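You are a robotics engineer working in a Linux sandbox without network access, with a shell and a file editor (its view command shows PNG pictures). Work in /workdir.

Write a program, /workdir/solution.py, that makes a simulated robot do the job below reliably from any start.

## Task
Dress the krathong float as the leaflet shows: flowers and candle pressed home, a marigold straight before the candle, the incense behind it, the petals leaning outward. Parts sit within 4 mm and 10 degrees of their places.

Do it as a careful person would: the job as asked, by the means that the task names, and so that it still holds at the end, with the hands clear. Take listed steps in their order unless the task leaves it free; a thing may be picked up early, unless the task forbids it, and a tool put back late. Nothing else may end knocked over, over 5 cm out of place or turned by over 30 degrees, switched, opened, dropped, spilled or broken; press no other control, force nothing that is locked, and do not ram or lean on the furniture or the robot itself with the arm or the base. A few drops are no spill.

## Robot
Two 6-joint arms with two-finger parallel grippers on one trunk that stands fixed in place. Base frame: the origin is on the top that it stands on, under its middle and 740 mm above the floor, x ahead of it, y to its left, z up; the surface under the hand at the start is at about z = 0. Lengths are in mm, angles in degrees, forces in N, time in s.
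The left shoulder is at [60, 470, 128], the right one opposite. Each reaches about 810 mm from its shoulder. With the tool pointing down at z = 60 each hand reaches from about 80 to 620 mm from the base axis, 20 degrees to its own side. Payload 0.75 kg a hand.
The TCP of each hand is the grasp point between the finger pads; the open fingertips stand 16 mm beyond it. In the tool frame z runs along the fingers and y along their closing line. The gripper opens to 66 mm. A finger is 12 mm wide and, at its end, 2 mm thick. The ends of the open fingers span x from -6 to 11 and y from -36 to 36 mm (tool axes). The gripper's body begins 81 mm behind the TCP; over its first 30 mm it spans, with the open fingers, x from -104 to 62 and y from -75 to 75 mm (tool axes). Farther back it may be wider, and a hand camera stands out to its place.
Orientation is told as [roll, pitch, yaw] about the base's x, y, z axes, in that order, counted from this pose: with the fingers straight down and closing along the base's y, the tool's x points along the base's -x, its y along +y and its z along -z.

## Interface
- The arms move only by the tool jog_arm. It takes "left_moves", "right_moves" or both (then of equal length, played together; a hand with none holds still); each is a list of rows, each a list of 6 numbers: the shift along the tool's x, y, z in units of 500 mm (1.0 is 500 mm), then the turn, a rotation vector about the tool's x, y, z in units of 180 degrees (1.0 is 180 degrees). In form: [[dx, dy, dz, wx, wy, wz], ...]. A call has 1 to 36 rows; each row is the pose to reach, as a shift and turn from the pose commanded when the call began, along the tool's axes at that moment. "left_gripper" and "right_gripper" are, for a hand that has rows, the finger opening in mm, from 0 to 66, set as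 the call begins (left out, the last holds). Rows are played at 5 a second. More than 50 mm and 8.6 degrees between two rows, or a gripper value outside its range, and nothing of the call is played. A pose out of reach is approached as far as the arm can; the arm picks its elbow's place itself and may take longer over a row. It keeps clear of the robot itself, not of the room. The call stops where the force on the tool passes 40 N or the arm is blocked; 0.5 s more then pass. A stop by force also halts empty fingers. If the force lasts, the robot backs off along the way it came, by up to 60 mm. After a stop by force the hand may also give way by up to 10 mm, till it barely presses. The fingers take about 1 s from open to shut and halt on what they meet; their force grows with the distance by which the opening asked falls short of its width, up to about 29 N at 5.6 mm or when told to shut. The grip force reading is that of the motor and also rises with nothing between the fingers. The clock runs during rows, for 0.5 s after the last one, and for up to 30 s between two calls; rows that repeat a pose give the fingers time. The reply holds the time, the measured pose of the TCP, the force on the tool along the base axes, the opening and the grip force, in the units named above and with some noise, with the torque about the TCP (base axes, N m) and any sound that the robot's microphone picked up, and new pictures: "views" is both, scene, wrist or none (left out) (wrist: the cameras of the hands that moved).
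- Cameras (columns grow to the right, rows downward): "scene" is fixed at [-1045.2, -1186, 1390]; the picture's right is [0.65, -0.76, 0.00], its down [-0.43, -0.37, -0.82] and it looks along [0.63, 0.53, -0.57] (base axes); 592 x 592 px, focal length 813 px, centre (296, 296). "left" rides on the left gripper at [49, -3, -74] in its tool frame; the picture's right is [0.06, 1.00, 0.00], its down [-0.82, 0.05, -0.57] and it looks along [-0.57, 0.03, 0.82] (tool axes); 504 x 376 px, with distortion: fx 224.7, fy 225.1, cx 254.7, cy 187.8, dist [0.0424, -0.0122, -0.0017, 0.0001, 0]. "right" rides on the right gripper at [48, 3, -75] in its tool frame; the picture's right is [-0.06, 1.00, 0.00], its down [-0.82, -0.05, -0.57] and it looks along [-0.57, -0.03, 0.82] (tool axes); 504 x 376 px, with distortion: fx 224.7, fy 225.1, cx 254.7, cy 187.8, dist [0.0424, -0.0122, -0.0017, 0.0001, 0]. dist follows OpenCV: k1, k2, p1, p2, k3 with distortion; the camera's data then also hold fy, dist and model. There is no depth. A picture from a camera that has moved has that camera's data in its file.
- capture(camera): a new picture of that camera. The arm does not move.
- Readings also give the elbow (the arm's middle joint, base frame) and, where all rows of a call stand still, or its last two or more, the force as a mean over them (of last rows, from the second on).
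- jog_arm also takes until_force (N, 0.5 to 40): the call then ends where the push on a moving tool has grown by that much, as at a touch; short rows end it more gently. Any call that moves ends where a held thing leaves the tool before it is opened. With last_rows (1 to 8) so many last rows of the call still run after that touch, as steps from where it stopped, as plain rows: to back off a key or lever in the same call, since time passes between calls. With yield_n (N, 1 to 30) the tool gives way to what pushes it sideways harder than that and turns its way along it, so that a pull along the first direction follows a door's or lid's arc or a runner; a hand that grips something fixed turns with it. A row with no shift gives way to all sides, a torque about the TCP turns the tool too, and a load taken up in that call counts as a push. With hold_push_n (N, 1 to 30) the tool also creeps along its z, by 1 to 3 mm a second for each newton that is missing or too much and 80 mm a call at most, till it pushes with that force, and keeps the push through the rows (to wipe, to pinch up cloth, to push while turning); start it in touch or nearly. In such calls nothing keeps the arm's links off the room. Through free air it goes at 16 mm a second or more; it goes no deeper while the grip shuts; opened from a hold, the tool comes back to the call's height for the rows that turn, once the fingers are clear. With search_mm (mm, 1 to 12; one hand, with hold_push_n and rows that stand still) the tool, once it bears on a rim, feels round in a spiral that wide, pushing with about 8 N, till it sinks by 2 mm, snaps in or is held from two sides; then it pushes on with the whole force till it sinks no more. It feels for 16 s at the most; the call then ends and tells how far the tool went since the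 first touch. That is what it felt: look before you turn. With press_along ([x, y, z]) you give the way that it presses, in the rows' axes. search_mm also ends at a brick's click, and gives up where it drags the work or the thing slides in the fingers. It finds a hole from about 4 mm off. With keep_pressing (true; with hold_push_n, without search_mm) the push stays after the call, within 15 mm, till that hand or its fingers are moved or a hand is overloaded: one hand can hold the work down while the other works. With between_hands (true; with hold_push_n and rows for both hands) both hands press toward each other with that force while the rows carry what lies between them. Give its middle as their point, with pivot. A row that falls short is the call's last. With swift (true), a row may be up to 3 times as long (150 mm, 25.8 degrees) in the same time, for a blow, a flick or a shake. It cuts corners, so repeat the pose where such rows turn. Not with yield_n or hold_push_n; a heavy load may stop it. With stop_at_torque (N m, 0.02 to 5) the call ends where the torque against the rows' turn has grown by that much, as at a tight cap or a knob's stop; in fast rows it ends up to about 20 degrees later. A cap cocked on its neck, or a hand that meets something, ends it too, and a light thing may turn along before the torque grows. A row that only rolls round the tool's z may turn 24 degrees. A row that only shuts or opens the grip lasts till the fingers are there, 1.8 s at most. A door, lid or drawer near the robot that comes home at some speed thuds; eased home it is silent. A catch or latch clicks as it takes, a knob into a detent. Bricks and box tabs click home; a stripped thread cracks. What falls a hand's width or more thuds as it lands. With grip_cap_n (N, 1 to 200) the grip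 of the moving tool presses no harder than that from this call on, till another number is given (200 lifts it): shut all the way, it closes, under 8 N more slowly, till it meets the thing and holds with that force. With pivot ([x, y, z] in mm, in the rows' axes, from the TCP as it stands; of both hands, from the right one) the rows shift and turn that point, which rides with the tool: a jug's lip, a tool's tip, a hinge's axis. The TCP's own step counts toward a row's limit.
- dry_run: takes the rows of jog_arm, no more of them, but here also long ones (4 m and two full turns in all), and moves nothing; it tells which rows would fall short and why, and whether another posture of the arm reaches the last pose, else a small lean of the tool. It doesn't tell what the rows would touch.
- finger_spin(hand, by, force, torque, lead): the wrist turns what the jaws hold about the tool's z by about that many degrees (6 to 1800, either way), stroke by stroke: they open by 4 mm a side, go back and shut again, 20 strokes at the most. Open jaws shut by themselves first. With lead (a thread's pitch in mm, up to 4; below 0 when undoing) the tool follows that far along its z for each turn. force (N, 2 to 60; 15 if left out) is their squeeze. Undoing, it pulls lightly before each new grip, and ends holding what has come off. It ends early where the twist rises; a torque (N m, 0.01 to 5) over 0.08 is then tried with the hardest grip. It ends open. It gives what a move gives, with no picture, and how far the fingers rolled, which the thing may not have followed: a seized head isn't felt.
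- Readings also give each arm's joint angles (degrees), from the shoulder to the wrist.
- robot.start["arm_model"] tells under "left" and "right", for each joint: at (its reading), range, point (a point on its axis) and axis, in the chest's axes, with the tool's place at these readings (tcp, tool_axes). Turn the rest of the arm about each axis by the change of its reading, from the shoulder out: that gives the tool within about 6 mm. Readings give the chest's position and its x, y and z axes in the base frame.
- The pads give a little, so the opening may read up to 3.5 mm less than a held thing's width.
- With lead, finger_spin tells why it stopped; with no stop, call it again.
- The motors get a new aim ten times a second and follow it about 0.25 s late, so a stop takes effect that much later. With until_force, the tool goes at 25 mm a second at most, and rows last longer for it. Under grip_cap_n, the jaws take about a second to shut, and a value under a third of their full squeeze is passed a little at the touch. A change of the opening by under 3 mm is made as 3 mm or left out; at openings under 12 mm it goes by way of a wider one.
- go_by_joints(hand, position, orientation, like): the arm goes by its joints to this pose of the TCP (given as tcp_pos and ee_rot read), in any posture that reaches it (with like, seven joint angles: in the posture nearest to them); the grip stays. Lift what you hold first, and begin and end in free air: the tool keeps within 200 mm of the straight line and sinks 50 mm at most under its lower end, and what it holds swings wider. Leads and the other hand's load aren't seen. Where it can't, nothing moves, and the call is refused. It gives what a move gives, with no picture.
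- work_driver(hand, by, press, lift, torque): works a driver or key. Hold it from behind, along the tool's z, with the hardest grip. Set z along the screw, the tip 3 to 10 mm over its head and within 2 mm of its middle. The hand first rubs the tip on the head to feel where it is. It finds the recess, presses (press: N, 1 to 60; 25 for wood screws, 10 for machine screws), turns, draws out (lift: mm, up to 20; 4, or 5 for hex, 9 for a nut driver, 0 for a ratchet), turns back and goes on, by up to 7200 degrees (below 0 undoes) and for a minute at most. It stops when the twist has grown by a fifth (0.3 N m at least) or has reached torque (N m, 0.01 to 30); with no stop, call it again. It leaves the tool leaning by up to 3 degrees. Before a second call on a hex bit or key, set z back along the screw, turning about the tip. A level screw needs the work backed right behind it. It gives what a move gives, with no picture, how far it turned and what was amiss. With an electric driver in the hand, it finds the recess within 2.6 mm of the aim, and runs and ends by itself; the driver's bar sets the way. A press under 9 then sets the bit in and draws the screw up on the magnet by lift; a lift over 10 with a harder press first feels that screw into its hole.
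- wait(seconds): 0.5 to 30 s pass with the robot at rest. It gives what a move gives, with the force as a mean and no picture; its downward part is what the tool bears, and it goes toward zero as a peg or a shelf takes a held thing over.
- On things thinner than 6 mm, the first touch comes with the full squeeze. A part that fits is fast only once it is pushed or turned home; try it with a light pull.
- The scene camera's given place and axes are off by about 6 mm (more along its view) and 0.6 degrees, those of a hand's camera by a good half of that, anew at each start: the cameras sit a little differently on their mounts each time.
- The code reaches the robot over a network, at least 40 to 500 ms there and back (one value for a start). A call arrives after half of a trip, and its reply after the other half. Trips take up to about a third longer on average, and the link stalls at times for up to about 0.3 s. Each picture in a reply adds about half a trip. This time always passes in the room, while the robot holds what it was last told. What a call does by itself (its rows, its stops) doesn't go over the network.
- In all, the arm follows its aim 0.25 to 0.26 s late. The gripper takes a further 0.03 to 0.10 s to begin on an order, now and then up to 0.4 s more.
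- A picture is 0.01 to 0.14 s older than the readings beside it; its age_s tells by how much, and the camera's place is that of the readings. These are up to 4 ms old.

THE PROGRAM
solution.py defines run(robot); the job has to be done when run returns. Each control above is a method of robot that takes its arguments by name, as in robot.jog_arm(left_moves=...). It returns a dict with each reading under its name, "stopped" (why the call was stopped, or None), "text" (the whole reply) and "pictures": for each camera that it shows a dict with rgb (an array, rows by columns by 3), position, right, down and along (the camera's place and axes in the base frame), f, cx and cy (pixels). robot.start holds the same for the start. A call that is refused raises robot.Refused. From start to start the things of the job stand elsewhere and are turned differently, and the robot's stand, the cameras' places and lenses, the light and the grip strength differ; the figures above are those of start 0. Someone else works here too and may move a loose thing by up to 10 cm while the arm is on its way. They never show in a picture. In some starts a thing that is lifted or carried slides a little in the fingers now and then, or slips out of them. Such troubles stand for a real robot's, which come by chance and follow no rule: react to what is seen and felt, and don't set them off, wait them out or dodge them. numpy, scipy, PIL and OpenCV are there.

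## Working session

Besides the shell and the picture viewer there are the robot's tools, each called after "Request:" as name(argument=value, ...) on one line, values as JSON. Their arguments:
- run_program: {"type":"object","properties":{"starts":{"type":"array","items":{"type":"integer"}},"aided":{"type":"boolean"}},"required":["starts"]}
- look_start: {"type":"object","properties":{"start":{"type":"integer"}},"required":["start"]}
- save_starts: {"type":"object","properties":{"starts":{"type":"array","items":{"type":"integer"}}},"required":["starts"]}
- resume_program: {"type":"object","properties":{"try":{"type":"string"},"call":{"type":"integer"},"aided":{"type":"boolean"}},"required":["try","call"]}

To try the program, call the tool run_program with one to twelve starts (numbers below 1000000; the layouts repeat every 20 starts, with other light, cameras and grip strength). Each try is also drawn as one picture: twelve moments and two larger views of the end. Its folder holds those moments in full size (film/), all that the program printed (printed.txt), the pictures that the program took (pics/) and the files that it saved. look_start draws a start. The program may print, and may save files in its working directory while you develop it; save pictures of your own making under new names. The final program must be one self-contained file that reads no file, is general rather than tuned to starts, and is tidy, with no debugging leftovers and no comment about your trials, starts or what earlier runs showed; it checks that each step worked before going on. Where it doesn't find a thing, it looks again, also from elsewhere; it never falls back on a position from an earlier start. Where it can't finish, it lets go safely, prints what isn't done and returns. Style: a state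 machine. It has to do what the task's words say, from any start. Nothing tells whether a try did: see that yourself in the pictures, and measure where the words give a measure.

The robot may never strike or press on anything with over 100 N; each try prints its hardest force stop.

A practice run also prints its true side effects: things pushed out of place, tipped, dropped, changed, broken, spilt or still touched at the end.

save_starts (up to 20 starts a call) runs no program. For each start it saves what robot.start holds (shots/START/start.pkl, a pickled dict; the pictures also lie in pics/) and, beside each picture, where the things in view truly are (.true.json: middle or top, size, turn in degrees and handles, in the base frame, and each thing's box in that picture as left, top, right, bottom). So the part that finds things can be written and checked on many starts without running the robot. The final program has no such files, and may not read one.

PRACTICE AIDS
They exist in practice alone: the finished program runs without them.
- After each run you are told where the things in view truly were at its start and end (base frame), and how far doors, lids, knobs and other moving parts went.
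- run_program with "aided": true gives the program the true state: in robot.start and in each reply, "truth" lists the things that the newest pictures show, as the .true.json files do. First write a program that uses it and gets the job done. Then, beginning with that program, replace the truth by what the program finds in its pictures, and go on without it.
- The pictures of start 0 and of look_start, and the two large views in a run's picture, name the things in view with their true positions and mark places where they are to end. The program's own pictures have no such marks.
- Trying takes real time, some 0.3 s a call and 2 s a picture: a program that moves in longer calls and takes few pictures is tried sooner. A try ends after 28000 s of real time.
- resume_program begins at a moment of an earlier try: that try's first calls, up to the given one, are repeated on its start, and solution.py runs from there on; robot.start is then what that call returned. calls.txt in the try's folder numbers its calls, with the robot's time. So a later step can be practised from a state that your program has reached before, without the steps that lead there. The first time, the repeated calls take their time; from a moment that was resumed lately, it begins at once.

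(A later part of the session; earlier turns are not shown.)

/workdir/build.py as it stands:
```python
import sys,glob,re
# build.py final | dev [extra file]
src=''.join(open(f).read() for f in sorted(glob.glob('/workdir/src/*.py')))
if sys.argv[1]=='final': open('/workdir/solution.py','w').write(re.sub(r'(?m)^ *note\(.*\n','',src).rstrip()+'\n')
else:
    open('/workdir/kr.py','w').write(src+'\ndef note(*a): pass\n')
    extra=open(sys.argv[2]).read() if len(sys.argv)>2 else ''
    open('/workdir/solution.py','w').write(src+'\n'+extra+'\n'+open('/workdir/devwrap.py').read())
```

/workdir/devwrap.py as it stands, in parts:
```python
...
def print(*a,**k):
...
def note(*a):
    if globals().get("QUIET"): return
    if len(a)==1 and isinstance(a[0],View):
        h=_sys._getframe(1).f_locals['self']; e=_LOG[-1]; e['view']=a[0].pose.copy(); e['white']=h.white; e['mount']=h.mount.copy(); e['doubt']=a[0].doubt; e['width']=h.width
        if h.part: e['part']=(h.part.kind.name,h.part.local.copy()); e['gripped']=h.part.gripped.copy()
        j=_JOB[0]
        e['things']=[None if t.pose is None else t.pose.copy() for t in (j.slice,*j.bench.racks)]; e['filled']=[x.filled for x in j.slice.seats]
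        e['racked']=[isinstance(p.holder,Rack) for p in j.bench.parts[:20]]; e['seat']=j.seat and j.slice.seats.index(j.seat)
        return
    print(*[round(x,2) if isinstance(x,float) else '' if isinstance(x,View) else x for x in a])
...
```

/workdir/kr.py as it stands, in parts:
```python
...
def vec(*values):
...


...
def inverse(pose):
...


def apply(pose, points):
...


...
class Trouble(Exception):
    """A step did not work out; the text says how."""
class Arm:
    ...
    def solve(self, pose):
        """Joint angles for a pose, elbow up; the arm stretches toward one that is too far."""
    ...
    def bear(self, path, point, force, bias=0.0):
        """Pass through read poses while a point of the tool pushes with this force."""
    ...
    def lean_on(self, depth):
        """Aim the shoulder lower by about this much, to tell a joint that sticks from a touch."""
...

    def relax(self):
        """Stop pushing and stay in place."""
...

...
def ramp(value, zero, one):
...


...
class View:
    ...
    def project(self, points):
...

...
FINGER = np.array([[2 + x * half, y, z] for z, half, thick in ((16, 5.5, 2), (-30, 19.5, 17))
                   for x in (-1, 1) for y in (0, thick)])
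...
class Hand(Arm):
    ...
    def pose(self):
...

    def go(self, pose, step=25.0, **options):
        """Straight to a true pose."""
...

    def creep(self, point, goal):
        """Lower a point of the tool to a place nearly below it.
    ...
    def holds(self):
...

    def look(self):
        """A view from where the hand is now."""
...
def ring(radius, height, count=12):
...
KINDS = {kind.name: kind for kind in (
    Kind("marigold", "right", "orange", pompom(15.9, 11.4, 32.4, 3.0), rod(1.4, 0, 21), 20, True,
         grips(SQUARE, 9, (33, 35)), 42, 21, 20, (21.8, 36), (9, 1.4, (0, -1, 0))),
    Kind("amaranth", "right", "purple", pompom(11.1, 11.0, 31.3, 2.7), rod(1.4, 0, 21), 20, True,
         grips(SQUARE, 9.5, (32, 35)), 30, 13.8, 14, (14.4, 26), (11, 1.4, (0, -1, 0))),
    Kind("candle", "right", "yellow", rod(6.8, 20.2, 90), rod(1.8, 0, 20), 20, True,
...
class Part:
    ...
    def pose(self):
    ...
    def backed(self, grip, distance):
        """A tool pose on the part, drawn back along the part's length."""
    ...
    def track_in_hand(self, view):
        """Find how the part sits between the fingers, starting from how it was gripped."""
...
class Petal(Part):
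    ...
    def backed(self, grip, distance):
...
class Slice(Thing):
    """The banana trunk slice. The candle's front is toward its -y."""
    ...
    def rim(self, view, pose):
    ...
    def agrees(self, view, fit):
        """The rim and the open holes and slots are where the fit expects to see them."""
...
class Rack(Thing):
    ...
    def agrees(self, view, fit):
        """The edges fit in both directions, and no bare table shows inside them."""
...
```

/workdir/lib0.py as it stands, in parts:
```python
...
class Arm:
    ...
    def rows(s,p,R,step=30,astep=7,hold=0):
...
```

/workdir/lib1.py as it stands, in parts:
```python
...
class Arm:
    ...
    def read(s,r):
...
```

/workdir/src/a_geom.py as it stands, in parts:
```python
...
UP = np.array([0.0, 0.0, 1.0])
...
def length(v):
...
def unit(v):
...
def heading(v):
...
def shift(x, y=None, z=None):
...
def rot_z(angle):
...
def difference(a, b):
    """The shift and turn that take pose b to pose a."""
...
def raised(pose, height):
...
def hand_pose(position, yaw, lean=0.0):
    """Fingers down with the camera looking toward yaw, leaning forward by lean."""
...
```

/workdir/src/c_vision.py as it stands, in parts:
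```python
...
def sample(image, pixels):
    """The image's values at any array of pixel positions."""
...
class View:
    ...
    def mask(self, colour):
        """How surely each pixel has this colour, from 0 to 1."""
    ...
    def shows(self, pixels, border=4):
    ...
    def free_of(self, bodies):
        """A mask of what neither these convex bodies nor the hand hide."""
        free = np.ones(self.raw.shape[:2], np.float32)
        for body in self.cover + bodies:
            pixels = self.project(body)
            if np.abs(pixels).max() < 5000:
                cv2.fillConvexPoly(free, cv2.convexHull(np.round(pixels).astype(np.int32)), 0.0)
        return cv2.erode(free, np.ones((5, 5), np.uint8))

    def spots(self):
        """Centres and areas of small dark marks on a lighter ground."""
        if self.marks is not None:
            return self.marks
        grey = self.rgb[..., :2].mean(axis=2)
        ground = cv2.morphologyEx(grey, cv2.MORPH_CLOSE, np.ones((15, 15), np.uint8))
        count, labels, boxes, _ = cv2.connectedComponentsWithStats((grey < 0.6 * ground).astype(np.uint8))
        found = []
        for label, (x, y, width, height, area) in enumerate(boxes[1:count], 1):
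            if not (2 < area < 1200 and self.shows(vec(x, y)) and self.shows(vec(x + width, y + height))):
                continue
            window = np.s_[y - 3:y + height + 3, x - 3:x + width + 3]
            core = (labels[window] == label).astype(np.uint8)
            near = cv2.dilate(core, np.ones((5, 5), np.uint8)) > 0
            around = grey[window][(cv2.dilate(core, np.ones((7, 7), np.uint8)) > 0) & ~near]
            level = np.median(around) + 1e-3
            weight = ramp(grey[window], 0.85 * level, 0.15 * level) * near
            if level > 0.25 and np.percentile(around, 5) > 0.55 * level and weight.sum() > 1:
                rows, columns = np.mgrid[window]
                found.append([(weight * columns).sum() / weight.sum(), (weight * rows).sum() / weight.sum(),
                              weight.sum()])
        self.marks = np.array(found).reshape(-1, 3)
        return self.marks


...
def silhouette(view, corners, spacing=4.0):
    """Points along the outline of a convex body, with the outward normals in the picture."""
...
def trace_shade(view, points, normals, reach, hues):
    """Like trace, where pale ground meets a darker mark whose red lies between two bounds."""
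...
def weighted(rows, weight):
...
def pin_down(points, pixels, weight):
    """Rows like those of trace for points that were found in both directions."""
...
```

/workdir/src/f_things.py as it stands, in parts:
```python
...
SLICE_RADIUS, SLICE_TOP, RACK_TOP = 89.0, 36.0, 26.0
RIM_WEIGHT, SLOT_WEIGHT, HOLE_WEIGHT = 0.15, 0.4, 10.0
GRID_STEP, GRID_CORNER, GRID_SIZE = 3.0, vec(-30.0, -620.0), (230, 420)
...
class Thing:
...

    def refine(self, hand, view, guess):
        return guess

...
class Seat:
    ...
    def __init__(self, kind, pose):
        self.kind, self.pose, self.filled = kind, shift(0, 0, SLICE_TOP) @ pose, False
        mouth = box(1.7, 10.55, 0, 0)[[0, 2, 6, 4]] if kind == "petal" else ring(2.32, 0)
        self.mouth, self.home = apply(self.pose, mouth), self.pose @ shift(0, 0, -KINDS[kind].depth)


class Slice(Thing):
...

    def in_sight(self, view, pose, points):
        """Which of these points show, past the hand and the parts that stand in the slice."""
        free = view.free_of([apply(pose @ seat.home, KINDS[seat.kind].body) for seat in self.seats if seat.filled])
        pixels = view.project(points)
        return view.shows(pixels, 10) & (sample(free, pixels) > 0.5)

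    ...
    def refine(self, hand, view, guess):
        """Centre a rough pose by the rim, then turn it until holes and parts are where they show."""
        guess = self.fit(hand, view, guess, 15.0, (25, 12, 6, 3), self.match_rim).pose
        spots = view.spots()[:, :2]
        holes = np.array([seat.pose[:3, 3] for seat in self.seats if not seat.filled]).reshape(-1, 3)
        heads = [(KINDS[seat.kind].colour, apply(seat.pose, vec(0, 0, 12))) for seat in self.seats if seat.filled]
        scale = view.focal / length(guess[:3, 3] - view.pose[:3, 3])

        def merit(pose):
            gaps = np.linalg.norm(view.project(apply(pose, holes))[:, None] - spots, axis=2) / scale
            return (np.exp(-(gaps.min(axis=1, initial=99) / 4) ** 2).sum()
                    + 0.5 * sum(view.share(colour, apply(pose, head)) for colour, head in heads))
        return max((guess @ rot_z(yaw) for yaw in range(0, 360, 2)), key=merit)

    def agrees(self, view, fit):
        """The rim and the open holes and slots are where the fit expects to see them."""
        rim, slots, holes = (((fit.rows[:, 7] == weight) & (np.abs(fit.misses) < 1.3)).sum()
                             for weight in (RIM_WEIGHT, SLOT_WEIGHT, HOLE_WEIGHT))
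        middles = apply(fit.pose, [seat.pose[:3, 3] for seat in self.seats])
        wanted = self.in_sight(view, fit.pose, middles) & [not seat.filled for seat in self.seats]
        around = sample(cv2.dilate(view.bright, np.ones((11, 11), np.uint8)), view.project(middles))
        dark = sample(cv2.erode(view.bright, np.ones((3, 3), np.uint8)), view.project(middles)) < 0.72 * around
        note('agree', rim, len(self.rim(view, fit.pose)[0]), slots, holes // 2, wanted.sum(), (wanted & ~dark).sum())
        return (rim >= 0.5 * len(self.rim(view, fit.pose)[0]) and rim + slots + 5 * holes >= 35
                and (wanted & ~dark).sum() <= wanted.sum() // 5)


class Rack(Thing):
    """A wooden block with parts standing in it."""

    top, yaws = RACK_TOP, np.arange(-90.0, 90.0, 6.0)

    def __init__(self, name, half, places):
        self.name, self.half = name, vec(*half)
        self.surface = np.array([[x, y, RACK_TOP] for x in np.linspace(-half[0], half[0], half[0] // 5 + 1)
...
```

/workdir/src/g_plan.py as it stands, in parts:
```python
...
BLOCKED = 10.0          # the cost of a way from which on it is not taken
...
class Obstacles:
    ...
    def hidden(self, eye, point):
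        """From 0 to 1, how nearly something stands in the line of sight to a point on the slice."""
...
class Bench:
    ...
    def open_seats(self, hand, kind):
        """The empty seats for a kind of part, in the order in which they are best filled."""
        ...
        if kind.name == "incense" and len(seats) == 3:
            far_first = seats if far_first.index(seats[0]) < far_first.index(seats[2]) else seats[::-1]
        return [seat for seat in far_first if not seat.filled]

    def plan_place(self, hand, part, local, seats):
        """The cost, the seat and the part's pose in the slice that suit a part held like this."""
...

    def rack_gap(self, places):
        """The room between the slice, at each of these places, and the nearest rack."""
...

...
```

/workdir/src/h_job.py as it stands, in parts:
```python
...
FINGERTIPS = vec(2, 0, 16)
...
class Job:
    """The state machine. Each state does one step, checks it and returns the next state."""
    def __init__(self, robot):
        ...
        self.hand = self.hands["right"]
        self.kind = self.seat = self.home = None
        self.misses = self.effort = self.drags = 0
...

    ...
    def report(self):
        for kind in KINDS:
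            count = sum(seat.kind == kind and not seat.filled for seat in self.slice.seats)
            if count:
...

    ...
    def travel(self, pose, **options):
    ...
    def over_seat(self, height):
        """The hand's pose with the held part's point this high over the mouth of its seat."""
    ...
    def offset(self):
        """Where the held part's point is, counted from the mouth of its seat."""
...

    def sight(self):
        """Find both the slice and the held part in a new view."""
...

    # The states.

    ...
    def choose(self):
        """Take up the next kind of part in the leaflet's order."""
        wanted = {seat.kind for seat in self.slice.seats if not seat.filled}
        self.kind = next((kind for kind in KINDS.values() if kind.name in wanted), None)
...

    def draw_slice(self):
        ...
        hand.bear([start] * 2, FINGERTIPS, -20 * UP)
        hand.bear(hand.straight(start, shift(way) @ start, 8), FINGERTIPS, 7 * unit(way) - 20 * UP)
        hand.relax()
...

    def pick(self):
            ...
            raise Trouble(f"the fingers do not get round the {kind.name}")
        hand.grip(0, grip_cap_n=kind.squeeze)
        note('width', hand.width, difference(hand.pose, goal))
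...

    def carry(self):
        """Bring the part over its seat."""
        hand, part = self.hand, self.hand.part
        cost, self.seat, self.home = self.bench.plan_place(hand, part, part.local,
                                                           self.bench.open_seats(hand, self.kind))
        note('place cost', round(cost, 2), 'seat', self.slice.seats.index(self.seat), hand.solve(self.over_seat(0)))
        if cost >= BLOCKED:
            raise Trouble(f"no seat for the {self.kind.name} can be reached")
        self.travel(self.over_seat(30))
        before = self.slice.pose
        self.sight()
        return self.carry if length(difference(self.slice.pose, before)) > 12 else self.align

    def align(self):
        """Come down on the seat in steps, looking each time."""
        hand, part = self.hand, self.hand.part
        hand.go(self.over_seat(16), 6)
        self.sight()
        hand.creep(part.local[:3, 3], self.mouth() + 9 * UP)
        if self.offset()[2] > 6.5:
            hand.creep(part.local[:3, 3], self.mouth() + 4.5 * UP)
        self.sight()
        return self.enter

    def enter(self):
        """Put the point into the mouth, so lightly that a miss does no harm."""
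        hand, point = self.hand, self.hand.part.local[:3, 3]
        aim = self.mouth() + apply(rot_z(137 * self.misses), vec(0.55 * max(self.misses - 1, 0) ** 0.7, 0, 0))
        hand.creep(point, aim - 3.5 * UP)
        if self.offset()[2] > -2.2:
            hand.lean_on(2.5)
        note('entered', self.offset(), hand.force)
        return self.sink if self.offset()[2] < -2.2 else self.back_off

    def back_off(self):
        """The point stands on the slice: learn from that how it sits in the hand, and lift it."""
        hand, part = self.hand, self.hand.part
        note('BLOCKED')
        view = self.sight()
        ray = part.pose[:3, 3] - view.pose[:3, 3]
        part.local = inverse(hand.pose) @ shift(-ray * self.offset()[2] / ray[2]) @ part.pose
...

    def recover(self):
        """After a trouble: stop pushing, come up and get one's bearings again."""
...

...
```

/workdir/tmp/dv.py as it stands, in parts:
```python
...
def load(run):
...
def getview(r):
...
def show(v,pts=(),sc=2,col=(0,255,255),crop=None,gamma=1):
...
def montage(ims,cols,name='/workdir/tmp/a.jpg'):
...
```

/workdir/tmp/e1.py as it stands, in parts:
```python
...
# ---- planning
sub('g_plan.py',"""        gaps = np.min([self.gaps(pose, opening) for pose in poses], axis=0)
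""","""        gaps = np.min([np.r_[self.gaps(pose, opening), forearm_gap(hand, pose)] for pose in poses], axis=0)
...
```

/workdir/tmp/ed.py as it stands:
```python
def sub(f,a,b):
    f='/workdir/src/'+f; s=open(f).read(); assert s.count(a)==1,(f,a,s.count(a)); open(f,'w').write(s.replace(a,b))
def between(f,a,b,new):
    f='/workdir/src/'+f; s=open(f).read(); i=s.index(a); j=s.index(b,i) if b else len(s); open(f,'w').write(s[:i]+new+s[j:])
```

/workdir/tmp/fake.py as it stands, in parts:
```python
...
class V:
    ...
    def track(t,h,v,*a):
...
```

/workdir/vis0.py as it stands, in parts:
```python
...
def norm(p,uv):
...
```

```bash
cd /workdir/tmp && cat > rt.py <<'E'
# re-track the slice offline in all logged views where the run tracked it; list rejections
from dv import *
import kr
class H_:
    def true(s,read): return s.pose
    def level(s,v,p): return p
def setup(r):
    v=getview(r); h=H_(); h.pose=v.pose@inverse(r['mount']); h.trim=np.zeros(6); v.read=None; v.doubt=r['doubt']
    v.cover=[apply(h.pose,(FINGER+vec(0,r['width']/2,0))*vec(1,s,1)) for s in (-1,1)]
    if 'part' in r: k=KINDS[r['part'][0]]; v.cover+=[apply(h.pose@r['part'][1],b) for b in (k.body,k.stem)]
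    S=Slice(); S.pose=r['things'][0]
    for s,f in zip(S.seats,r['filled']): s.filled=f
    return v,h,S
if __name__=='__main__':
  for run in sys.argv[1:]:
    L=load(run); n=bad=0
    for i,r in enumerate(L):
        if 'view' in r and r['tag'].split('<')[0] in('sight','release','draw_slice') and len(r['filled'])==20:
            v,h,S=setup(r); got=[]; kr.note=lambda *a: got.append(a); n+=1
            fit=S.fit(h,v,S.pose,3.0,(6,3,2))
            if not S.agrees(v,fit):
                got=[]; fit=S.fit(h,v,S.pose,8.0,(20,10,4,2))
                if not S.agrees(v,fit): bad+=1; print(f'{run[-1]}:{i+1}',r['tag'][:12],*got[0][1:],'|',end=' ')
    print('\n',run,bad,n)
E
python rt.py 021_start1 021_start3 021_start5 021_start6
```

```text
1:44 draw_slice 45 75 68 7 12 3 | 1:51 draw_slice 64 90 172 7 14 3 | 1:398 sight<align 44 52 84 0 3 1 | 1:409 sight<align 43 50 82 0 3 1 | 1:452 sight<align 29 49 30 0 1 1 | 1:470 sight<align 32 49 53 0 2 1 | 
 021_start1 6 182
3:451 sight<align 16 33 0 0 0 0 | 3:459 release 13 39 21 0 1 0 | 3:509 sight<back_o 27 27 7 0 0 0 | 3:523 sight<back_o 24 27 6 0 0 0 | 3:547 sight<back_o 26 26 5 0 0 0 | 3:561 sight<back_o 27 27 2 0 0 0 | 3:575 sight<back_o 27 27 6 0 0 0 | 3:585 sight<back_o 26 26 4 0 0 0 | 3:596 sight<align 27 27 5 0 0 0 | 3:599 sight<back_o 26 26 0 0 0 0 | 3:613 sight<back_o 27 27 3 0 0 0 | 
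 021_start3 11 121
5:647 release 6 30 12 0 0 0 | 5:719 release 7 25 18 0 0 0 | 5:750 sight<align 9 32 1 0 0 0 | 5:757 release 19 30 0 0 0 0 | 
 021_start5 4 159
6:44 draw_slice 67 114 106 4 9 2 | 6:487 sight<align 26 37 2 0 0 0 | 6:498 sight<align 26 38 3 0 0 0 | 6:512 sight<back_o 22 36 1 0 0 0 | 6:562 release 9 42 22 0 1 0 | 6:606 release 8 27 10 0 0 0 | 6:667 release 9 23 12 0 0 0 | 6:680 sight<align 21 22 1 0 0 0 | 6:690 sight<align 10 31 0 0 0 0 | 6:700 sight<align 9 31 9 0 0 0 | 6:709 sight<align 10 30 0 0 0 0 | 6:720 sight<align 20 22 0 0 0 0 | 6:729 release 5 17 0 0 0 0 | 
 021_start6 13 147
```

```bash
cd /workdir/tmp && cat > rv.py <<'E'
from rt import *
ims=[]
for a in sys.argv[1:]:
    run,n=a.split(':'); L=load(run if len(run)>1 else '021_start'+run); r=L[int(n)-1]; v,h,S=setup(r)
    fit=S.fit(h,v,S.pose,3.0,(6,3,2)); ok=np.abs(fit.misses)<1.3
    P=[(v.project(S.rim(v,fit.pose)[0]),(0,0,255)),(fit.rows[ok,5:7],(255,255,0)),(v.project(apply(fit.pose,[s.pose[:3,3] for s in S.seats if not s.filled]).reshape(-1,3)),(255,0,255))]
    im=show(v,P,1.25,crop=(100,150,400,376)); cv2.putText(im,a[-7:],(2,14),0,.5,(0,255,255),1); ims.append(im)
montage(ims,4)
E
python rv.py 1:44 1:398 3:451 3:509 5:719 5:750 6:487 6:690
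```

```text
(566, 1500, 3)
```

View /workdir/tmp/a.jpg

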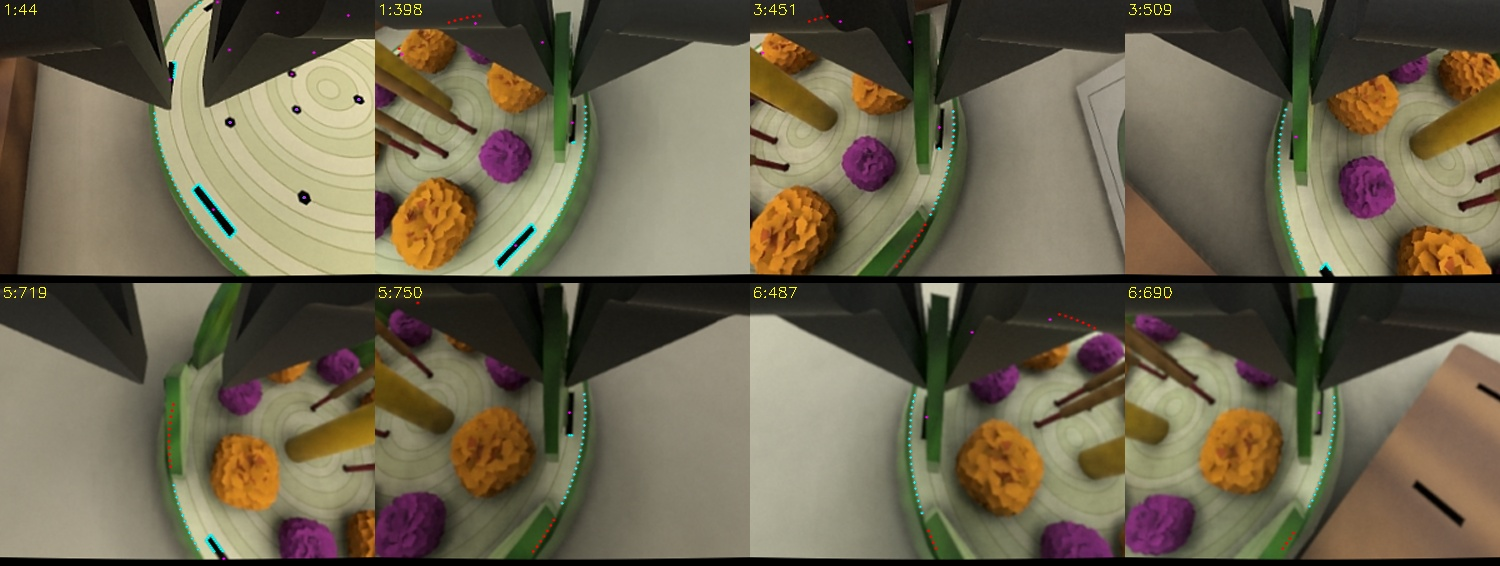

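```bash
cd /workdir/tmp && python - <<'E'
from ed import *
sub('c_vision.py','''        free = np.ones(self.raw.shape[:2], np.float32)
        for body in self.cover + bodies:''','''        free = 1 - cv2.morphologyEx(self.mask("black"), cv2.MORPH_OPEN, np.ones((15, 15), np.uint8))
        for body in self.cover + bodies:''')
sub('f_things.py','RIM_WEIGHT, SLOT_WEIGHT, HOLE_WEIGHT = 0.15, 0.4, 10.0','HEAD_WEIGHT, RIM_WEIGHT, SLOT_WEIGHT, HOLE_WEIGHT = 0.02, 0.15, 0.4, 10.0')
sub('f_things.py','''        self.kind, self.pose, self.filled = kind, shift(0, 0, SLICE_TOP) @ pose, False
''','''        self.kind, self.pose, self.part = kind, raised(pose, SLICE_TOP), None
''')
between('f_things.py','    def in_sight(self','    def refine(self, hand, view, guess):\n        """Centre','''    def parts(self):
        return [seat.part for seat in self.seats if seat.part]

    def free(self, view, pose):
        """A mask of what shows past the hand and the parts that stand in the slice."""
        return view.free_of([apply(pose @ part.local, part.kind.body) for part in self.parts()])

    def rim(self, view, pose, free):
        points, normals = silhouette(view, apply(pose, ring(SLICE_RADIUS - 2.5, SLICE_TOP, 90)), 5)
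        shown = view.in_sight(points, free)
        return points[shown], normals[shown]

    def slot_edges(self, view, pose, free):
        edges = [np.hstack(silhouette(view, apply(pose, seat.mouth), 2.0)) for seat in self.seats
                 if seat.kind == "petal" and not seat.part and view.shows(view.project(apply(pose, seat.mouth))).any()]
        edges = np.vstack(edges + [np.zeros((0, 5))])
        edges = edges[view.in_sight(edges[:, :3], free)]
        return edges[:, :3], -edges[:, 3:]

    def match_rim(self, view, pose, reach):
        return weighted(trace_shade(view, *self.rim(view, pose, self.free(view, pose)), reach, (-9, -0.08)), RIM_WEIGHT)

    def match_holes(self, view, pose, reach):
        points, pixels, spots = [], [], view.spots()
        for seat in self.seats if len(spots) else []:
            mouth = view.project(apply(pose, seat.mouth))
            if seat.part or seat.kind == "petal" or not view.shows(mouth).all():
                continue
            middle, area = (pose @ seat.pose)[:3, 3], cv2.contourArea(mouth.astype(np.float32))
            misses = np.linalg.norm(spots[:, :2] - view.project(middle), axis=1)
            misses[np.abs(spots[:, 2] - area) > 0.3 * area + 5] = np.inf
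            if misses.min() < reach:
                points.append(middle)
                pixels.append(spots[misses.argmin(), :2])
        return pin_down(np.reshape(points, (-1, 3)), np.reshape(pixels, (-1, 2)), HOLE_WEIGHT)

    def match(self, view, pose, reach):
        slots = trace_shade(view, *self.slot_edges(view, pose, self.free(view, pose)), reach, (-0.3, 0.3))
        heads = [weighted(part.match(view, pose @ part.local, max(reach, 4)), HEAD_WEIGHT)
                 for part in self.parts() if part.kind.snaps]
        return np.vstack([self.match_holes(view, pose, reach), self.match_rim(view, pose, reach),
                          weighted(slots, SLOT_WEIGHT)] + heads)

''')
between('f_things.py','        holes = np.array([seat.pose','        scale = view.focal','''        holes = np.array([seat.pose[:3, 3] for seat in self.seats if not seat.part]).reshape(-1, 3)
        heads = [(part.kind.colour, apply(part.local, part.kind.body.mean(axis=0))) for part in self.parts()]
''')
between('f_things.py','    def agrees(self, view, fit):\n        """The rim','class Rack','''    def agrees(self, view, fit):
        """The rim and the open holes and slots are where the fit expects to see them."""
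        heads, rim, slots, holes = (((fit.rows[:, 7] == weight) & (np.abs(fit.misses) < 1.3)).sum()
                                    for weight in (HEAD_WEIGHT, RIM_WEIGHT, SLOT_WEIGHT, HOLE_WEIGHT))
        free = self.free(view, fit.pose)
        points, normals = self.rim(view, fit.pose, free)
        bare = (sample(view.mask("pale"), view.project(points) - 3 * normals) > 0.5).sum()
        middles = apply(fit.pose, [seat.pose[:3, 3] for seat in self.seats])
        wanted = view.in_sight(middles, cv2.erode(free, np.ones((5, 5), np.uint8))) & [not s.part for s in self.seats]
        around = sample(cv2.dilate(view.bright, np.ones((11, 11), np.uint8)), view.project(middles))
        dark = sample(cv2.erode(view.bright, np.ones((5, 5), np.uint8)), view.project(middles)) < 0.72 * around
        note('agree', heads, rim, bare, slots, holes // 2, wanted.sum(), (wanted & ~dark).sum())
        return (rim >= 0.6 * bare and heads / 2 + rim + slots + 5 * holes >= 30
                and (wanted & ~dark).sum() <= wanted.sum() // 6)


''')
sub('c_vision.py','''    def spots(self):''','''    def in_sight(self, points, free):
        pixels = self.project(points)
        return self.shows(pixels, 10) & (sample(free, pixels) > 0.5)

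    def spots(self):''')
sub('g_plan.py','return [seat for seat in far_first if not seat.filled]','return [seat for seat in far_first if not seat.part]')
E
sed -i "s/e\['filled'\]=\[x.filled for x in j.slice.seats\]/e['filled']=[x.part is not None for x in j.slice.seats]/" ../devwrap.py
sed -i "s/    for s,f in zip(S.seats,r\['filled'\]): s.filled=f/    for s,f in zip(S.seats,r['filled']): s.part=Part(s.kind,S,s.home) if f else None/" rt.py
sed -i "s/S.rim(v,fit.pose)\[0\]/S.rim(v,fit.pose,S.free(v,fit.pose))[0]/; s/not s.filled/not s.part/" rv.py
cd .. && python build.py dev && cd tmp && python rt.py 021_start1 021_start3 021_start5 021_start6
cat > rh.py <<'E'
from rt import *
import time
for run in sys.argv[1:]:
    L=load(run); D=[]; t=0
    for i,r in enumerate(L):
        if 'view' in r and r['tag'].split('<')[0] in('sight',) and len(r['filled'])==20 and sum(r['filled'])>=8:
            v,h,S=setup(r); t0=time.time()
            f=S.fit(h,v,S.pose,3.0,(6,3,2)); t=time.time()-t0
            a=S.fit(h,v,S.pose,3.0,(6,3,2),lambda v,p,re:(lambda m:m[m[:,7]>.05])(S.match(v,p,re)))
            if (a.rows[:,7]>.3).sum()<60: continue
            b=S.fit(h,v,a.pose,3.0,(6,3,2),lambda v,p,re:(lambda m:m[m[:,7]<.05])(S.match(v,p,re)))
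            s=S.seats[r['seat']].pose; R=rot_z(-heading(v.pose[:,2]))[:3,:3]
            D.append(np.r_[R@((b.pose@s)-(a.pose@s))[:3,3],R@((f.pose@s)-(a.pose@s))[:3,3],b.count])
    D=np.array(D); print(run,len(D),'heads only / combined',D.mean(0),D.std(0),round(t,2))
E
python rh.py 021_start1 021_start3 021_start5 021_start6
```

```text
 021_start1 0 182

 021_start3 0 121

 021_start5 0 159

 021_start6 0 147
021_start1 61 heads only / combined [ -0.  -0.   0.  -0.  -0.   0. 195.] [ 0.1  0.1  0.   0.   0.   0.  16.6] 0.04
021_start3 28 heads only / combined [ -0.1   0.   -0.   -0.    0.    0.  176. ] [ 0.2  0.1  0.   0.   0.   0.  23.9] 0.04
021_start5 47 heads only / combined [  0.1   0.   -0.   -0.    0.    0.  152.9] [ 0.1  0.1  0.1  0.   0.   0.  20.6] 0.04
021_start6 19 heads only / combined [  0.   -0.   -0.    0.   -0.    0.  151.3] [ 0.2  0.2  0.1  0.   0.   0.  24.8] 0.03
```

```bash
cd /workdir/tmp && python - <<'E'
from ed import *
sub('h_job.py','seat.kind == kind and not seat.filled for','seat.kind == kind and not seat.part for')
sub('h_job.py','for seat in self.slice.seats if not seat.filled}','for seat in self.slice.seats if not seat.part}')
sub('h_job.py','7 * unit(way) - 20 * UP','3 * unit(way) - 20 * UP')
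sub('h_job.py','hand.grip(0, grip_cap_n=kind.squeeze)','hand.grip(kind.shut, grip_cap_n=kind.squeeze)')
between('h_job.py','    def sight(self):','    # The states.','''    def backdrop(self, pose):
        """From 0 to 1, how plain the slice is behind the held part's point, seen with the hand in this pose."""
        hand = self.hand
        if not self.kind.pin:
            return 1.0
        eye, pin = (pose @ hand.mount)[:3, 3], apply(pose @ hand.part.local, np.outer((-3, 0, 3, 6), UP))
        behind = eye + (pin - eye) * (eye[2] - SLICE_TOP) / (eye[2] - pin[:, 2:])
        holes = apply(self.slice.pose, [seat.pose[:3, 3] for seat in self.slice.seats])
        return min(ramp(np.linalg.norm(holes[:, None] - behind, axis=2).min(), 3.5, 6.5),
                   1 - self.bench.obstacles().hidden(eye, behind[1]))

    def sight(self):
        """Find the slice in a new view, and the held part too where its point shows well."""
        hand = self.hand
        view = hand.look()
        if not hand.holds():
            raise Trouble(f"the {self.kind.name} has slipped out")
        if not self.slice.track(hand, view):
            raise Trouble("the slice is not where it was")
        if self.backdrop(hand.pose) > 0.5 and self.offset()[2] > 1:
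            hand.part.track_in_hand(view)
        note('off', self.offset(), 'turn', difference(hand.part.pose, self.slice.pose @ self.home)[3:])

''')
between('h_job.py','    def carry(self):','    def recover(self):','''    def carry(self):
        """Bring the part over its seat."""
        hand, part = self.hand, self.hand.part
        cost, self.seat, self.home = self.bench.plan_place(hand, part, part.local,
                                                           self.bench.open_seats(hand, self.kind))
        note('place cost', round(cost, 2), 'seat', self.slice.seats.index(self.seat), hand.solve(self.over_seat(0)))
        if cost >= BLOCKED:
            raise Trouble(f"no seat for the {self.kind.name} can be reached")
        self.travel(max((self.over_seat(height) for height in (32, 38, 26, 45)), key=self.backdrop))
        before = self.slice.pose
        self.sight()
        return self.carry if length(difference(self.slice.pose, before)) > 12 else self.align

    def align(self):
        """Come down on the seat in steps, looking each time."""
        hand, part = self.hand, self.hand.part
        hand.go(self.over_seat(16), 6)
        self.sight()
        hand.creep(part.local[:3, 3], self.mouth() + 9 * UP)
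        if self.offset()[2] > 6.5:
            hand.creep(part.local[:3, 3], self.mouth() + 4.5 * UP)
        self.sight()
        return self.enter

    def enter(self):
        """Put the point into the mouth, so lightly that a miss does no harm; after misses, aim around it."""
        hand, point = self.hand, self.hand.part.local[:3, 3]
        aim = self.mouth() + apply(rot_z(137 * self.misses), vec(0.55 * max(self.misses - 1, 0) ** 0.7, 0, 0))
        hand.creep(point, aim - 3.5 * UP)
        for count in range(4):
            note('probe', self.offset(), hand.force)
            if self.offset()[2] < -3.5 or count and hand.force[2] > 4:
                break
            hand.lean_on(2.5)
        note('entered', self.offset(), hand.force)
        return self.sink if self.offset()[2] < -2.8 else self.back_off

    def back_off(self):
        """The point stands on the slice: learn from that how far it reaches, and lift it."""
        hand, part = self.hand, self.hand.part
        note('BLOCKED')
        height = self.offset()[2]
        error = height - np.clip(height, -1.5, 0.5)
        part.local = part.gripped = inverse(hand.pose) @ raised(part.pose, -error)
        hand.relax()
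        hand.go(raised(hand.pose, 26 - min(height, 0)), 6, touching=True)
        self.misses += 1
        if self.misses % 3 == 0:
            return self.carry
        if self.kind.pin:
            self.sight()
        return self.align

    def sink(self):
        """Lower the part to the bottom of its seat; the hand has to follow its aim."""
        hand, kind = self.hand, self.kind
        self.line = hand.read
        for depth in (11, kind.depth + 1):
            hand.go(raised(hand.pose, -depth - self.offset()[2]), 4, touching=True)
            note('sunk', self.offset()[2], hand.force, hand.width)
            if self.offset()[2] > (-6 if depth < kind.depth else -10) and not hand.snapped:
                return self.back_off
        return self.press

    def press(self):
        """Push the part home; one that snaps in is pushed harder until it is heard to."""
        hand, kind, bias = self.hand, self.kind, np.zeros(6)
        for force in range(7, 36 if kind.snaps else 12, 4):
            if hand.snapped or not kind.snaps and self.offset()[2] < 1.5 - kind.depth:
                break
            upright = raised(self.line, hand.read[2, 3] - self.line[2, 3])
            bias[3:] += 0.6 * (hand.solve(upright) - hand.solve(hand.read))[3:] * (force > 7)
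            hand.bear([upright] * 2, hand.part.local[:3, 3], -force * UP, bias)
            note('press', force, difference(hand.read, self.line), hand.force, hand.snapped)
        return self.release

    def release(self):
        hand, part = self.hand, self.hand.part
        hand.relax()
        hand.grip(self.kind.opening)
        hand.part, part.holder, part.local, self.seat.part = None, self.slice, self.home, part
        hand.go(part.backed(hand.pose, 45), 10)
        return self.inspect

    def inspect(self):
        """See that the part stands in its seat."""
        hand, part = self.hand, self.seat.part
        view = hand.look()
        note('after', self.slice.track(hand, view), part.shown(view))
        if self.kind.snaps and not hand.snapped:
            return self.push_down
        self.effort = 0
        return self.choose

    def push_down(self):
        """Press a part that has not snapped in home from above, with the shut fingertips."""
        hand, part = self.hand, self.seat.part
        cost, grip = self.bench.plan_push(hand, part)
        note('PUSH', cost)
        self.travel(raised(part.pose @ grip, 25), grip=4)
        self.slice.track(hand, hand.look())
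        hand.go(raised(part.pose @ grip, 10), 6)
        hand.creep(FINGERTIPS, apply(part.pose @ grip, FINGERTIPS) - UP)
        line, bias = hand.read, np.zeros(6)
        for force in range(7, 36, 4):
            if hand.snapped:
                break
            upright = raised(line, hand.read[2, 3] - line[2, 3])
            bias[3:] += 0.6 * (hand.solve(upright) - hand.solve(hand.read))[3:] * (force > 7)
            hand.bear([upright] * 2, FINGERTIPS, -force * UP, bias)
            note('push', force, difference(hand.read, line), hand.force, hand.snapped)
        hand.relax()
        hand.go(raised(hand.pose, 45), 10)
        return self.inspect

''')
sub('h_job.py','self.kind = self.seat = self.home = None','self.kind = self.seat = self.home = self.line = None')
sub('g_plan.py','''    def rack_gap(self, places):''','''    def plan_push(self, hand, part):
        """The cost and the tool's pose on a part for pressing on its top with the fingertips."""
        obstacles, options = self.obstacles([part]), []
        for yaw in range(0, 360, 20):
            for lean in (0, 15, 30):
                grip = hand_pose(part.kind.body[:, 2].max() * UP, yaw, lean) @ shift(-FINGERTIPS)
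                pose = part.pose @ grip
                options.append((obstacles.cost(hand, [pose, raised(pose, 25)], 4) + lean / 50, grip))
        return min(options, key=lambda option: option[0])

    def rack_gap(self, places):''')
E
cat > exp_push.py <<'E'
_sink=Job.sink
def sink(self):
    # leave every second flower unsnapped to try the push from above
    n=sum(s.part is not None for s in self.slice.seats)
    if self.kind.snaps and n%2==0:
        self.hand.go(raised(self.hand.pose,-14-self.offset()[2]),4,touching=True); return self.release
    return _sink(self)
Job.sink=sink
E
cd .. && python build.py dev tmp/exp_push.py && grep -n "filled" src/*.py tmp/fake.py
```

```text
src/c_vision.py:146:    filled = np.einsum("nkc,nc->nk", colours[:, 3:11] - outer[:, None], inner - outer) / contrast[:, None]
src/c_vision.py:147:    found = window[:, 3] + normals * (0.5 * np.clip(filled, 0, 1).sum(axis=1, keepdims=True) - 0.25)
src/g_plan.py:150:        """The empty seats for a kind of part, in the order in which they are best filled."""
```

Request:
run_program(starts=[1,3], aided=true)

```text
start 1: the program ran to its end; ended at 837 s after 576 calls; force stops 0; side effects: none; picture: runs/027_start1/film.png
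truly, at the start (base frame, mm): banana trunk slice middle [243.0, 61.0, 18.0], turned 148.0 degrees; folded leaf petal middle [274.0, 422.0, 50.0], turned -115.0 degrees; folded leaf petal middle [236.0, 340.0, 50.0], turned -115.0 degrees; folded leaf petal middle [326.0, 397.0, 50.0], turned -115.0 degrees; folded leaf petal middle [288.0, 316.0, 50.0], turned -115.0 degrees; folded leaf petal middle [379.0, 373.0, 50.0], turned -115.0 degrees; folded leaf petal middle [341.0, 291.0, 50.0], turned -115.0 degrees; folded leaf petal middle [431.0, 348.0, 50.0], turned -115.0 degrees; folded leaf petal middle [393.0, 267.0, 50.0], turned -115.0 degrees; incense stick middle [252.0, -302.0, 74.0], turned -79.0 degrees; incense stick middle [301.0, -293.0, 74.0], turned -79.0 degrees; incense stick middle [350.0, -283.0, 74.0], turned -79.0 degrees; marigold flower middle [194.0, -130.0, 28.0], turned -83.0 degrees; globe amaranth flower middle [201.0, -184.0, 27.0], turned -83.0 degrees; marigold flower middle [249.0, -123.0, 28.0], turned -83.0 degrees; globe amaranth flower middle [256.0, -177.0, 27.0], turned -83.0 degrees
truly, at the end (base frame, mm): banana trunk slice middle [229.0, 105.0, 18.0], turned 144.0 degrees; folded leaf petal middle [249.0, 190.0, 60.0], turned 167.0 degrees; folded leaf petal middle [182.0, 179.0, 60.0], turned -148.0 degrees; folded leaf petal middle [144.0, 124.0, 60.0], turned -103.0 degrees; folded leaf petal middle [155.0, 59.0, 60.0], turned -58.0 degrees; folded leaf petal middle [302.0, 151.0, 60.0], turned 122.0 degrees; folded leaf petal middle [313.0, 86.0, 60.0], turned 77.0 degrees; folded leaf petal middle [209.0, 21.0, 60.0], turned -13.0 degrees; folded leaf petal middle [274.0, 31.0, 60.0], turned 32.0 degrees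; incense stick middle [219.0, 94.0, 84.0], turned -118.0 degrees; incense stick middle [209.0, 110.0, 84.0], turned 62.0 degrees; incense stick middle [350.0, -280.0, 74.0], turned -80.0 degrees; marigold flower middle [259.0, 149.0, 38.0], turned 117.0 degrees; globe amaranth flower middle [176.0, 97.0, 37.0], turned 118.0 degrees; marigold flower middle [198.0, 62.0, 38.0], turned -128.0 degrees; globe amaranth flower middle [237.0, 53.0, 37.0], turned 117.0 degrees
[575] == choose
[575] == finish

start 3: the program ran to its end; ended at 851 s after 590 calls; force stops 0; side effects: none; picture: runs/027_start3/film.png
truly, at the start (base frame, mm): banana trunk slice middle [201.0, 23.0, 18.0], turned 131.0 degrees; folded leaf petal middle [147.0, 294.0, 50.0], turned -73.0 degrees; folded leaf petal middle [173.0, 208.0, 50.0], turned -73.0 degrees; folded leaf petal middle [203.0, 311.0, 50.0], turned -73.0 degrees; folded leaf petal middle [229.0, 225.0, 50.0], turned -73.0 degrees; folded leaf petal middle [258.0, 328.0, 50.0], turned -73.0 degrees; folded leaf petal middle [284.0, 241.0, 50.0], turned -73.0 degrees; folded leaf petal middle [314.0, 344.0, 50.0], turned -73.0 degrees; folded leaf petal middle [340.0, 258.0, 50.0], turned -73.0 degrees; incense stick middle [269.0, -354.0, 74.0], turned -91.0 degrees; incense stick middle [319.0, -355.0, 74.0], turned -91.0 degrees; incense stick middle [369.0, -356.0, 74.0], turned -91.0 degrees; marigold flower middle [141.0, -176.0, 28.0], turned -89.0 degrees; globe amaranth flower middle [141.0, -231.0, 27.0], turned -89.0 degrees; marigold flower middle [196.0, -175.0, 28.0], turned -89.0 degrees; globe amaranth flower middle [196.0, -230.0, 27.0], turned -89.0 degrees
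truly, at the end (base frame, mm): banana trunk slice middle [213.0, 79.0, 18.0], turned 113.0 degrees; folded leaf petal middle [274.0, 141.0, 60.0], turned 136.0 degrees; folded leaf petal middle [126.0, 78.0, 60.0], turned -89.0 degrees; folded leaf petal middle [150.0, 139.0, 60.0], turned -134.0 degrees; folded leaf petal middle [212.0, 166.0, 60.0], turned -179.0 degrees; folded leaf petal middle [300.0, 80.0, 60.0], turned 91.0 degrees; folded leaf petal middle [153.0, 16.0, 60.0], turned -44.0 degrees; folded leaf petal middle [215.0, -8.0, 60.0], turned 1.0 degrees; folded leaf petal middle [275.0, 18.0, 60.0], turned 46.0 degrees; incense stick middle [210.0, 61.0, 84.0], turned -119.0 degrees; incense stick middle [199.0, 70.0, 84.0], turned -149.0 degrees; incense stick middle [192.0, 91.0, 84.0], turned 142.0 degrees; marigold flower middle [192.0, 128.0, 38.0], turned -144.0 degrees; globe amaranth flower middle [233.0, 128.0, 37.0], turned -134.0 degrees; marigold flower middle [234.0, 30.0, 38.0], turned 58.0 degrees; globe amaranth flower middle [164.0, 98.0, 37.0], turned -8.0 degrees
[589] == choose
[589] == finish
```

```bash
cd /workdir/tmp; python sm.py 027; grep -h -A22 PUSH ../runs/027_start1/notes.txt | grep -E "PUSH|push |after" | cut -c1-120 | head -24; grep -n -B3 -A3 GIVEUP ../runs/027_start1/notes.txt | cut -c1-200
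```

```text
027_start1 575  M M(sunk-12.1@97) Mb M(sunk-11.3@160) A A(sunk-11.34@216) A A(sunk-11.12@267) C !302:right arm stopped: stopped in row 3 (right han Ibb(sunk-11.27@344) Ib(sunk-11.77@376) I MISSING@384 GIVEUP@384r(sunk-14.41@413) P(sunk-10.48@437) P(sunk-10.02@458) P(sunk-9.55@480) P(sunk-9.31@502) P(sunk-11.98@523) P(sunk-8.42@548) P(sunk-10.2@570)
027_start3 589  M M(sunk-10.48@88) M M(sunk-10.41@147) A A(sunk-12.98@201) A A(sunk-12.17@255) C Ib(sunk-9.59@318) Ibb(sunk-10.76@360) I(sunk-9.23@381) P(sunk-10.97@414) Pb(sunk-8.54@443) P(sunk-11.47@464) P(sunk-10.35@487) P(sunk-9.24@509) P(sunk-11.02@533) P(sunk-13.26@554) Pb(sunk-12.08@584)
[72] PUSH 0.3
[77] push 7 [ 0.2  0.1 -0.7 -0.2 -0.  -0. ] [-1.  -2.8  9.9] False
[78] push 11 [ 0.1  0.3 -0.8 -0.2  0.1 -0. ] [ 0.7 -0.4 15.7] False
[79] push 15 [-0.5 -0.4 -1.7 -0.4  0.2 -0.1] [-0.1 -3.3 18.5] True
[82] after True 1.0
[134] PUSH 0.0
[139] push 7 [-0.1  0.1 -0.2 -0.1  0.1 -0. ] [-2.9 -4.7  8.8] False
[140] push 11 [-0.4  0.3 -1.4  0.1  0.   0. ] [-0.4 -1.8 13.4] True
[143] after True 0.99
[190] PUSH 0.3
[195] push 7 [-0.6 -1.2 -0.5 -0.4  0.1 -0. ] [ 0.1 -0.4  5.3] False
[196] push 11 [-0.6 -1.8 -1.  -0.8  0.2  0. ] [-0.6 -3.6  7.1] False
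[197] push 15 [-0.2 -0.5 -1.6 -0.5  0.1  0.1] [ 0.2 -0.5 14.9] True
[200] after True 1.0
[241] PUSH 0.0
[246] push 7 [ 0.   0.  -1.2 -0.  -0.1 -0.1] [-0.4 -0.8  9.6] False
[247] push 11 [ 0.  -0.3 -2.1  0.   0.2 -0.2] [ 0.6  0.6 14. ] True
[250] after True 1.0
[294] PUSH 0.15
[299] push 7 [ 0.5  0.  -1.3  0.  -0.1 -0. ] [1.9 1.9 9.8] False
[300] push 11 [-0.6 -1.8 -2.7 -0.2  0.1 -0.1] [ 0.1  0.9 12.7] True
593-[384] == choose
594-[384] == pick
595-[384] == give_up
596:[384] GIVEUP incense
597-[384] == choose
598-[387] agree 234 82 79 141 0 6 0
599-[387] slice [249.5  18.3] 149.5 trim [-0.1  0.2  0.2] n 456 doubt [1.27, 1.16, 0.85, 0.39, 0.37, 0.29]
```

```bash
cd /workdir/tmp && grep -E "^\[(30[0-9]|38[0-4])\]" ../runs/027_start1/notes.txt | grep -v "==" | cut -c1-260; python - <<'E'
from dv import *
L=load('027_start1'); print(L[301]['text'][:700]); print(L[301]['kw'])
E
python ov.py 027_start1 2 1.4 - 384 384p
```

```text
[300] push 11 [-0.6 -1.8 -2.7 -0.2  0.1 -0.1] [ 0.1  0.9 12.7] True
[302] TROUBLE the right arm stopped: stopped in row 3 (right hand): the held thing left the tool; the commanded pose is now the measured one
[307] agree 210 65 68 137 3 9 0
[307] slice [247.   18.3] 149.7 trim [ 0.2 -0.1  0. ] n 418 doubt [1.32, 1.16, 0.8, 0.38, 0.38, 0.28]
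[307] incense pick cost 0.01 [ 296.6 -290.5    4. ] [ 47.9   8.8 109.9 -16.   84.9 149.1] 91.12
[381] agree 225 60 60 138 0 4 0
[381] slice [247.1  18.4] 149.6 trim [ 0.2 -0.   0.1] n 420 doubt [0.64, 0.62, 0.26, 0.23, 0.21, 0.25]
[381] after True 0.4
[381] incense pick cost 0.06 [ 346.6 -280.6    4. ] [ 43.5  16.   99.4 -17.3  87.2 145.1] 91.12
[384] agree 70 70 0 71 71
[384] stick rack [ 274.3 -295.9] 12.3 trim [ 0.4 -0.1  0. ] n 71 doubt [1.82, 1.55, 1.23, 0.55, 0.45, 0.31]
[384] moved [1.  0.6 0.  0.  0.  1.6] shown 0.27
[384] MISSING
[384] GIVEUP incense
clock: 439.5
left_tcp_pos: [243.3, 420.4, 257.9]
left_ee_rot: [-0.1, -0.8, -11.6]
left_contact_force: [0.5, -0.9, 0.3]
left_ft_torque: [0.0, 0.05, 0.0]
left_width: 65.9
left_finger_force: 0.0
left_joint angles: [15.1, -32.2, 0.0, 113.8, 0.1, 97.7, 3.4]
left_elbow: [-45.9, 499.1, 414.0]
right_tcp_pos: [256.6, 28.2, 144.5]
right_ee_rot: [1.2, 1.2, -79.8]
right_contact_force: [1.2, 3.6, 0.5]
right_ft_torque: [-0.06, 0.0, 0.01]
right_width: 3.8
right_finger_force: 0.1
right_joint angles: [68.6, 37.5, 0.0, 49.7, -0.3, 91.0, 148.4]
right_elbow: [143.8, -255.9, 330.2]
right joints allow a turn about the tool's z of: [20.0, -320.0]
chest position: [0.0, -0.0, 128.1]
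chest axes: [[1.0, 0.0, 0.0], [0.
{'right_moves': [[0.0028615329892880082, 0.0017945734659386972, -0.022707179333623914, -0.0011539323711847159, 0.0018990983092545507, 4.147400779199993e-05], [0.0032577586414982776, 0.0020432695017448166, -0.027603795869615453, 0.0008751518829181952, -0.0014184931997975427, 6.841485166684635e-05], [0.0037927271276144586, 0.002410097451228353, -0.04559540491832314, 0.0008767029904361019, -0.0014175666019414976, 0.00010148399499976622], [0.00433302846065633, 0.002782642343142811, -0.06359293171287317, 0.0008768334391198567, -0.0014174966543703262, 0.00013248409393117142], [0.004879784372186191, 0.0031620155351588437, -0.0815973859115935, 0.0008752966967330577, -0.0014184310133879842, 0.00016099321924056706]]}
(526, 1412, 3)
```

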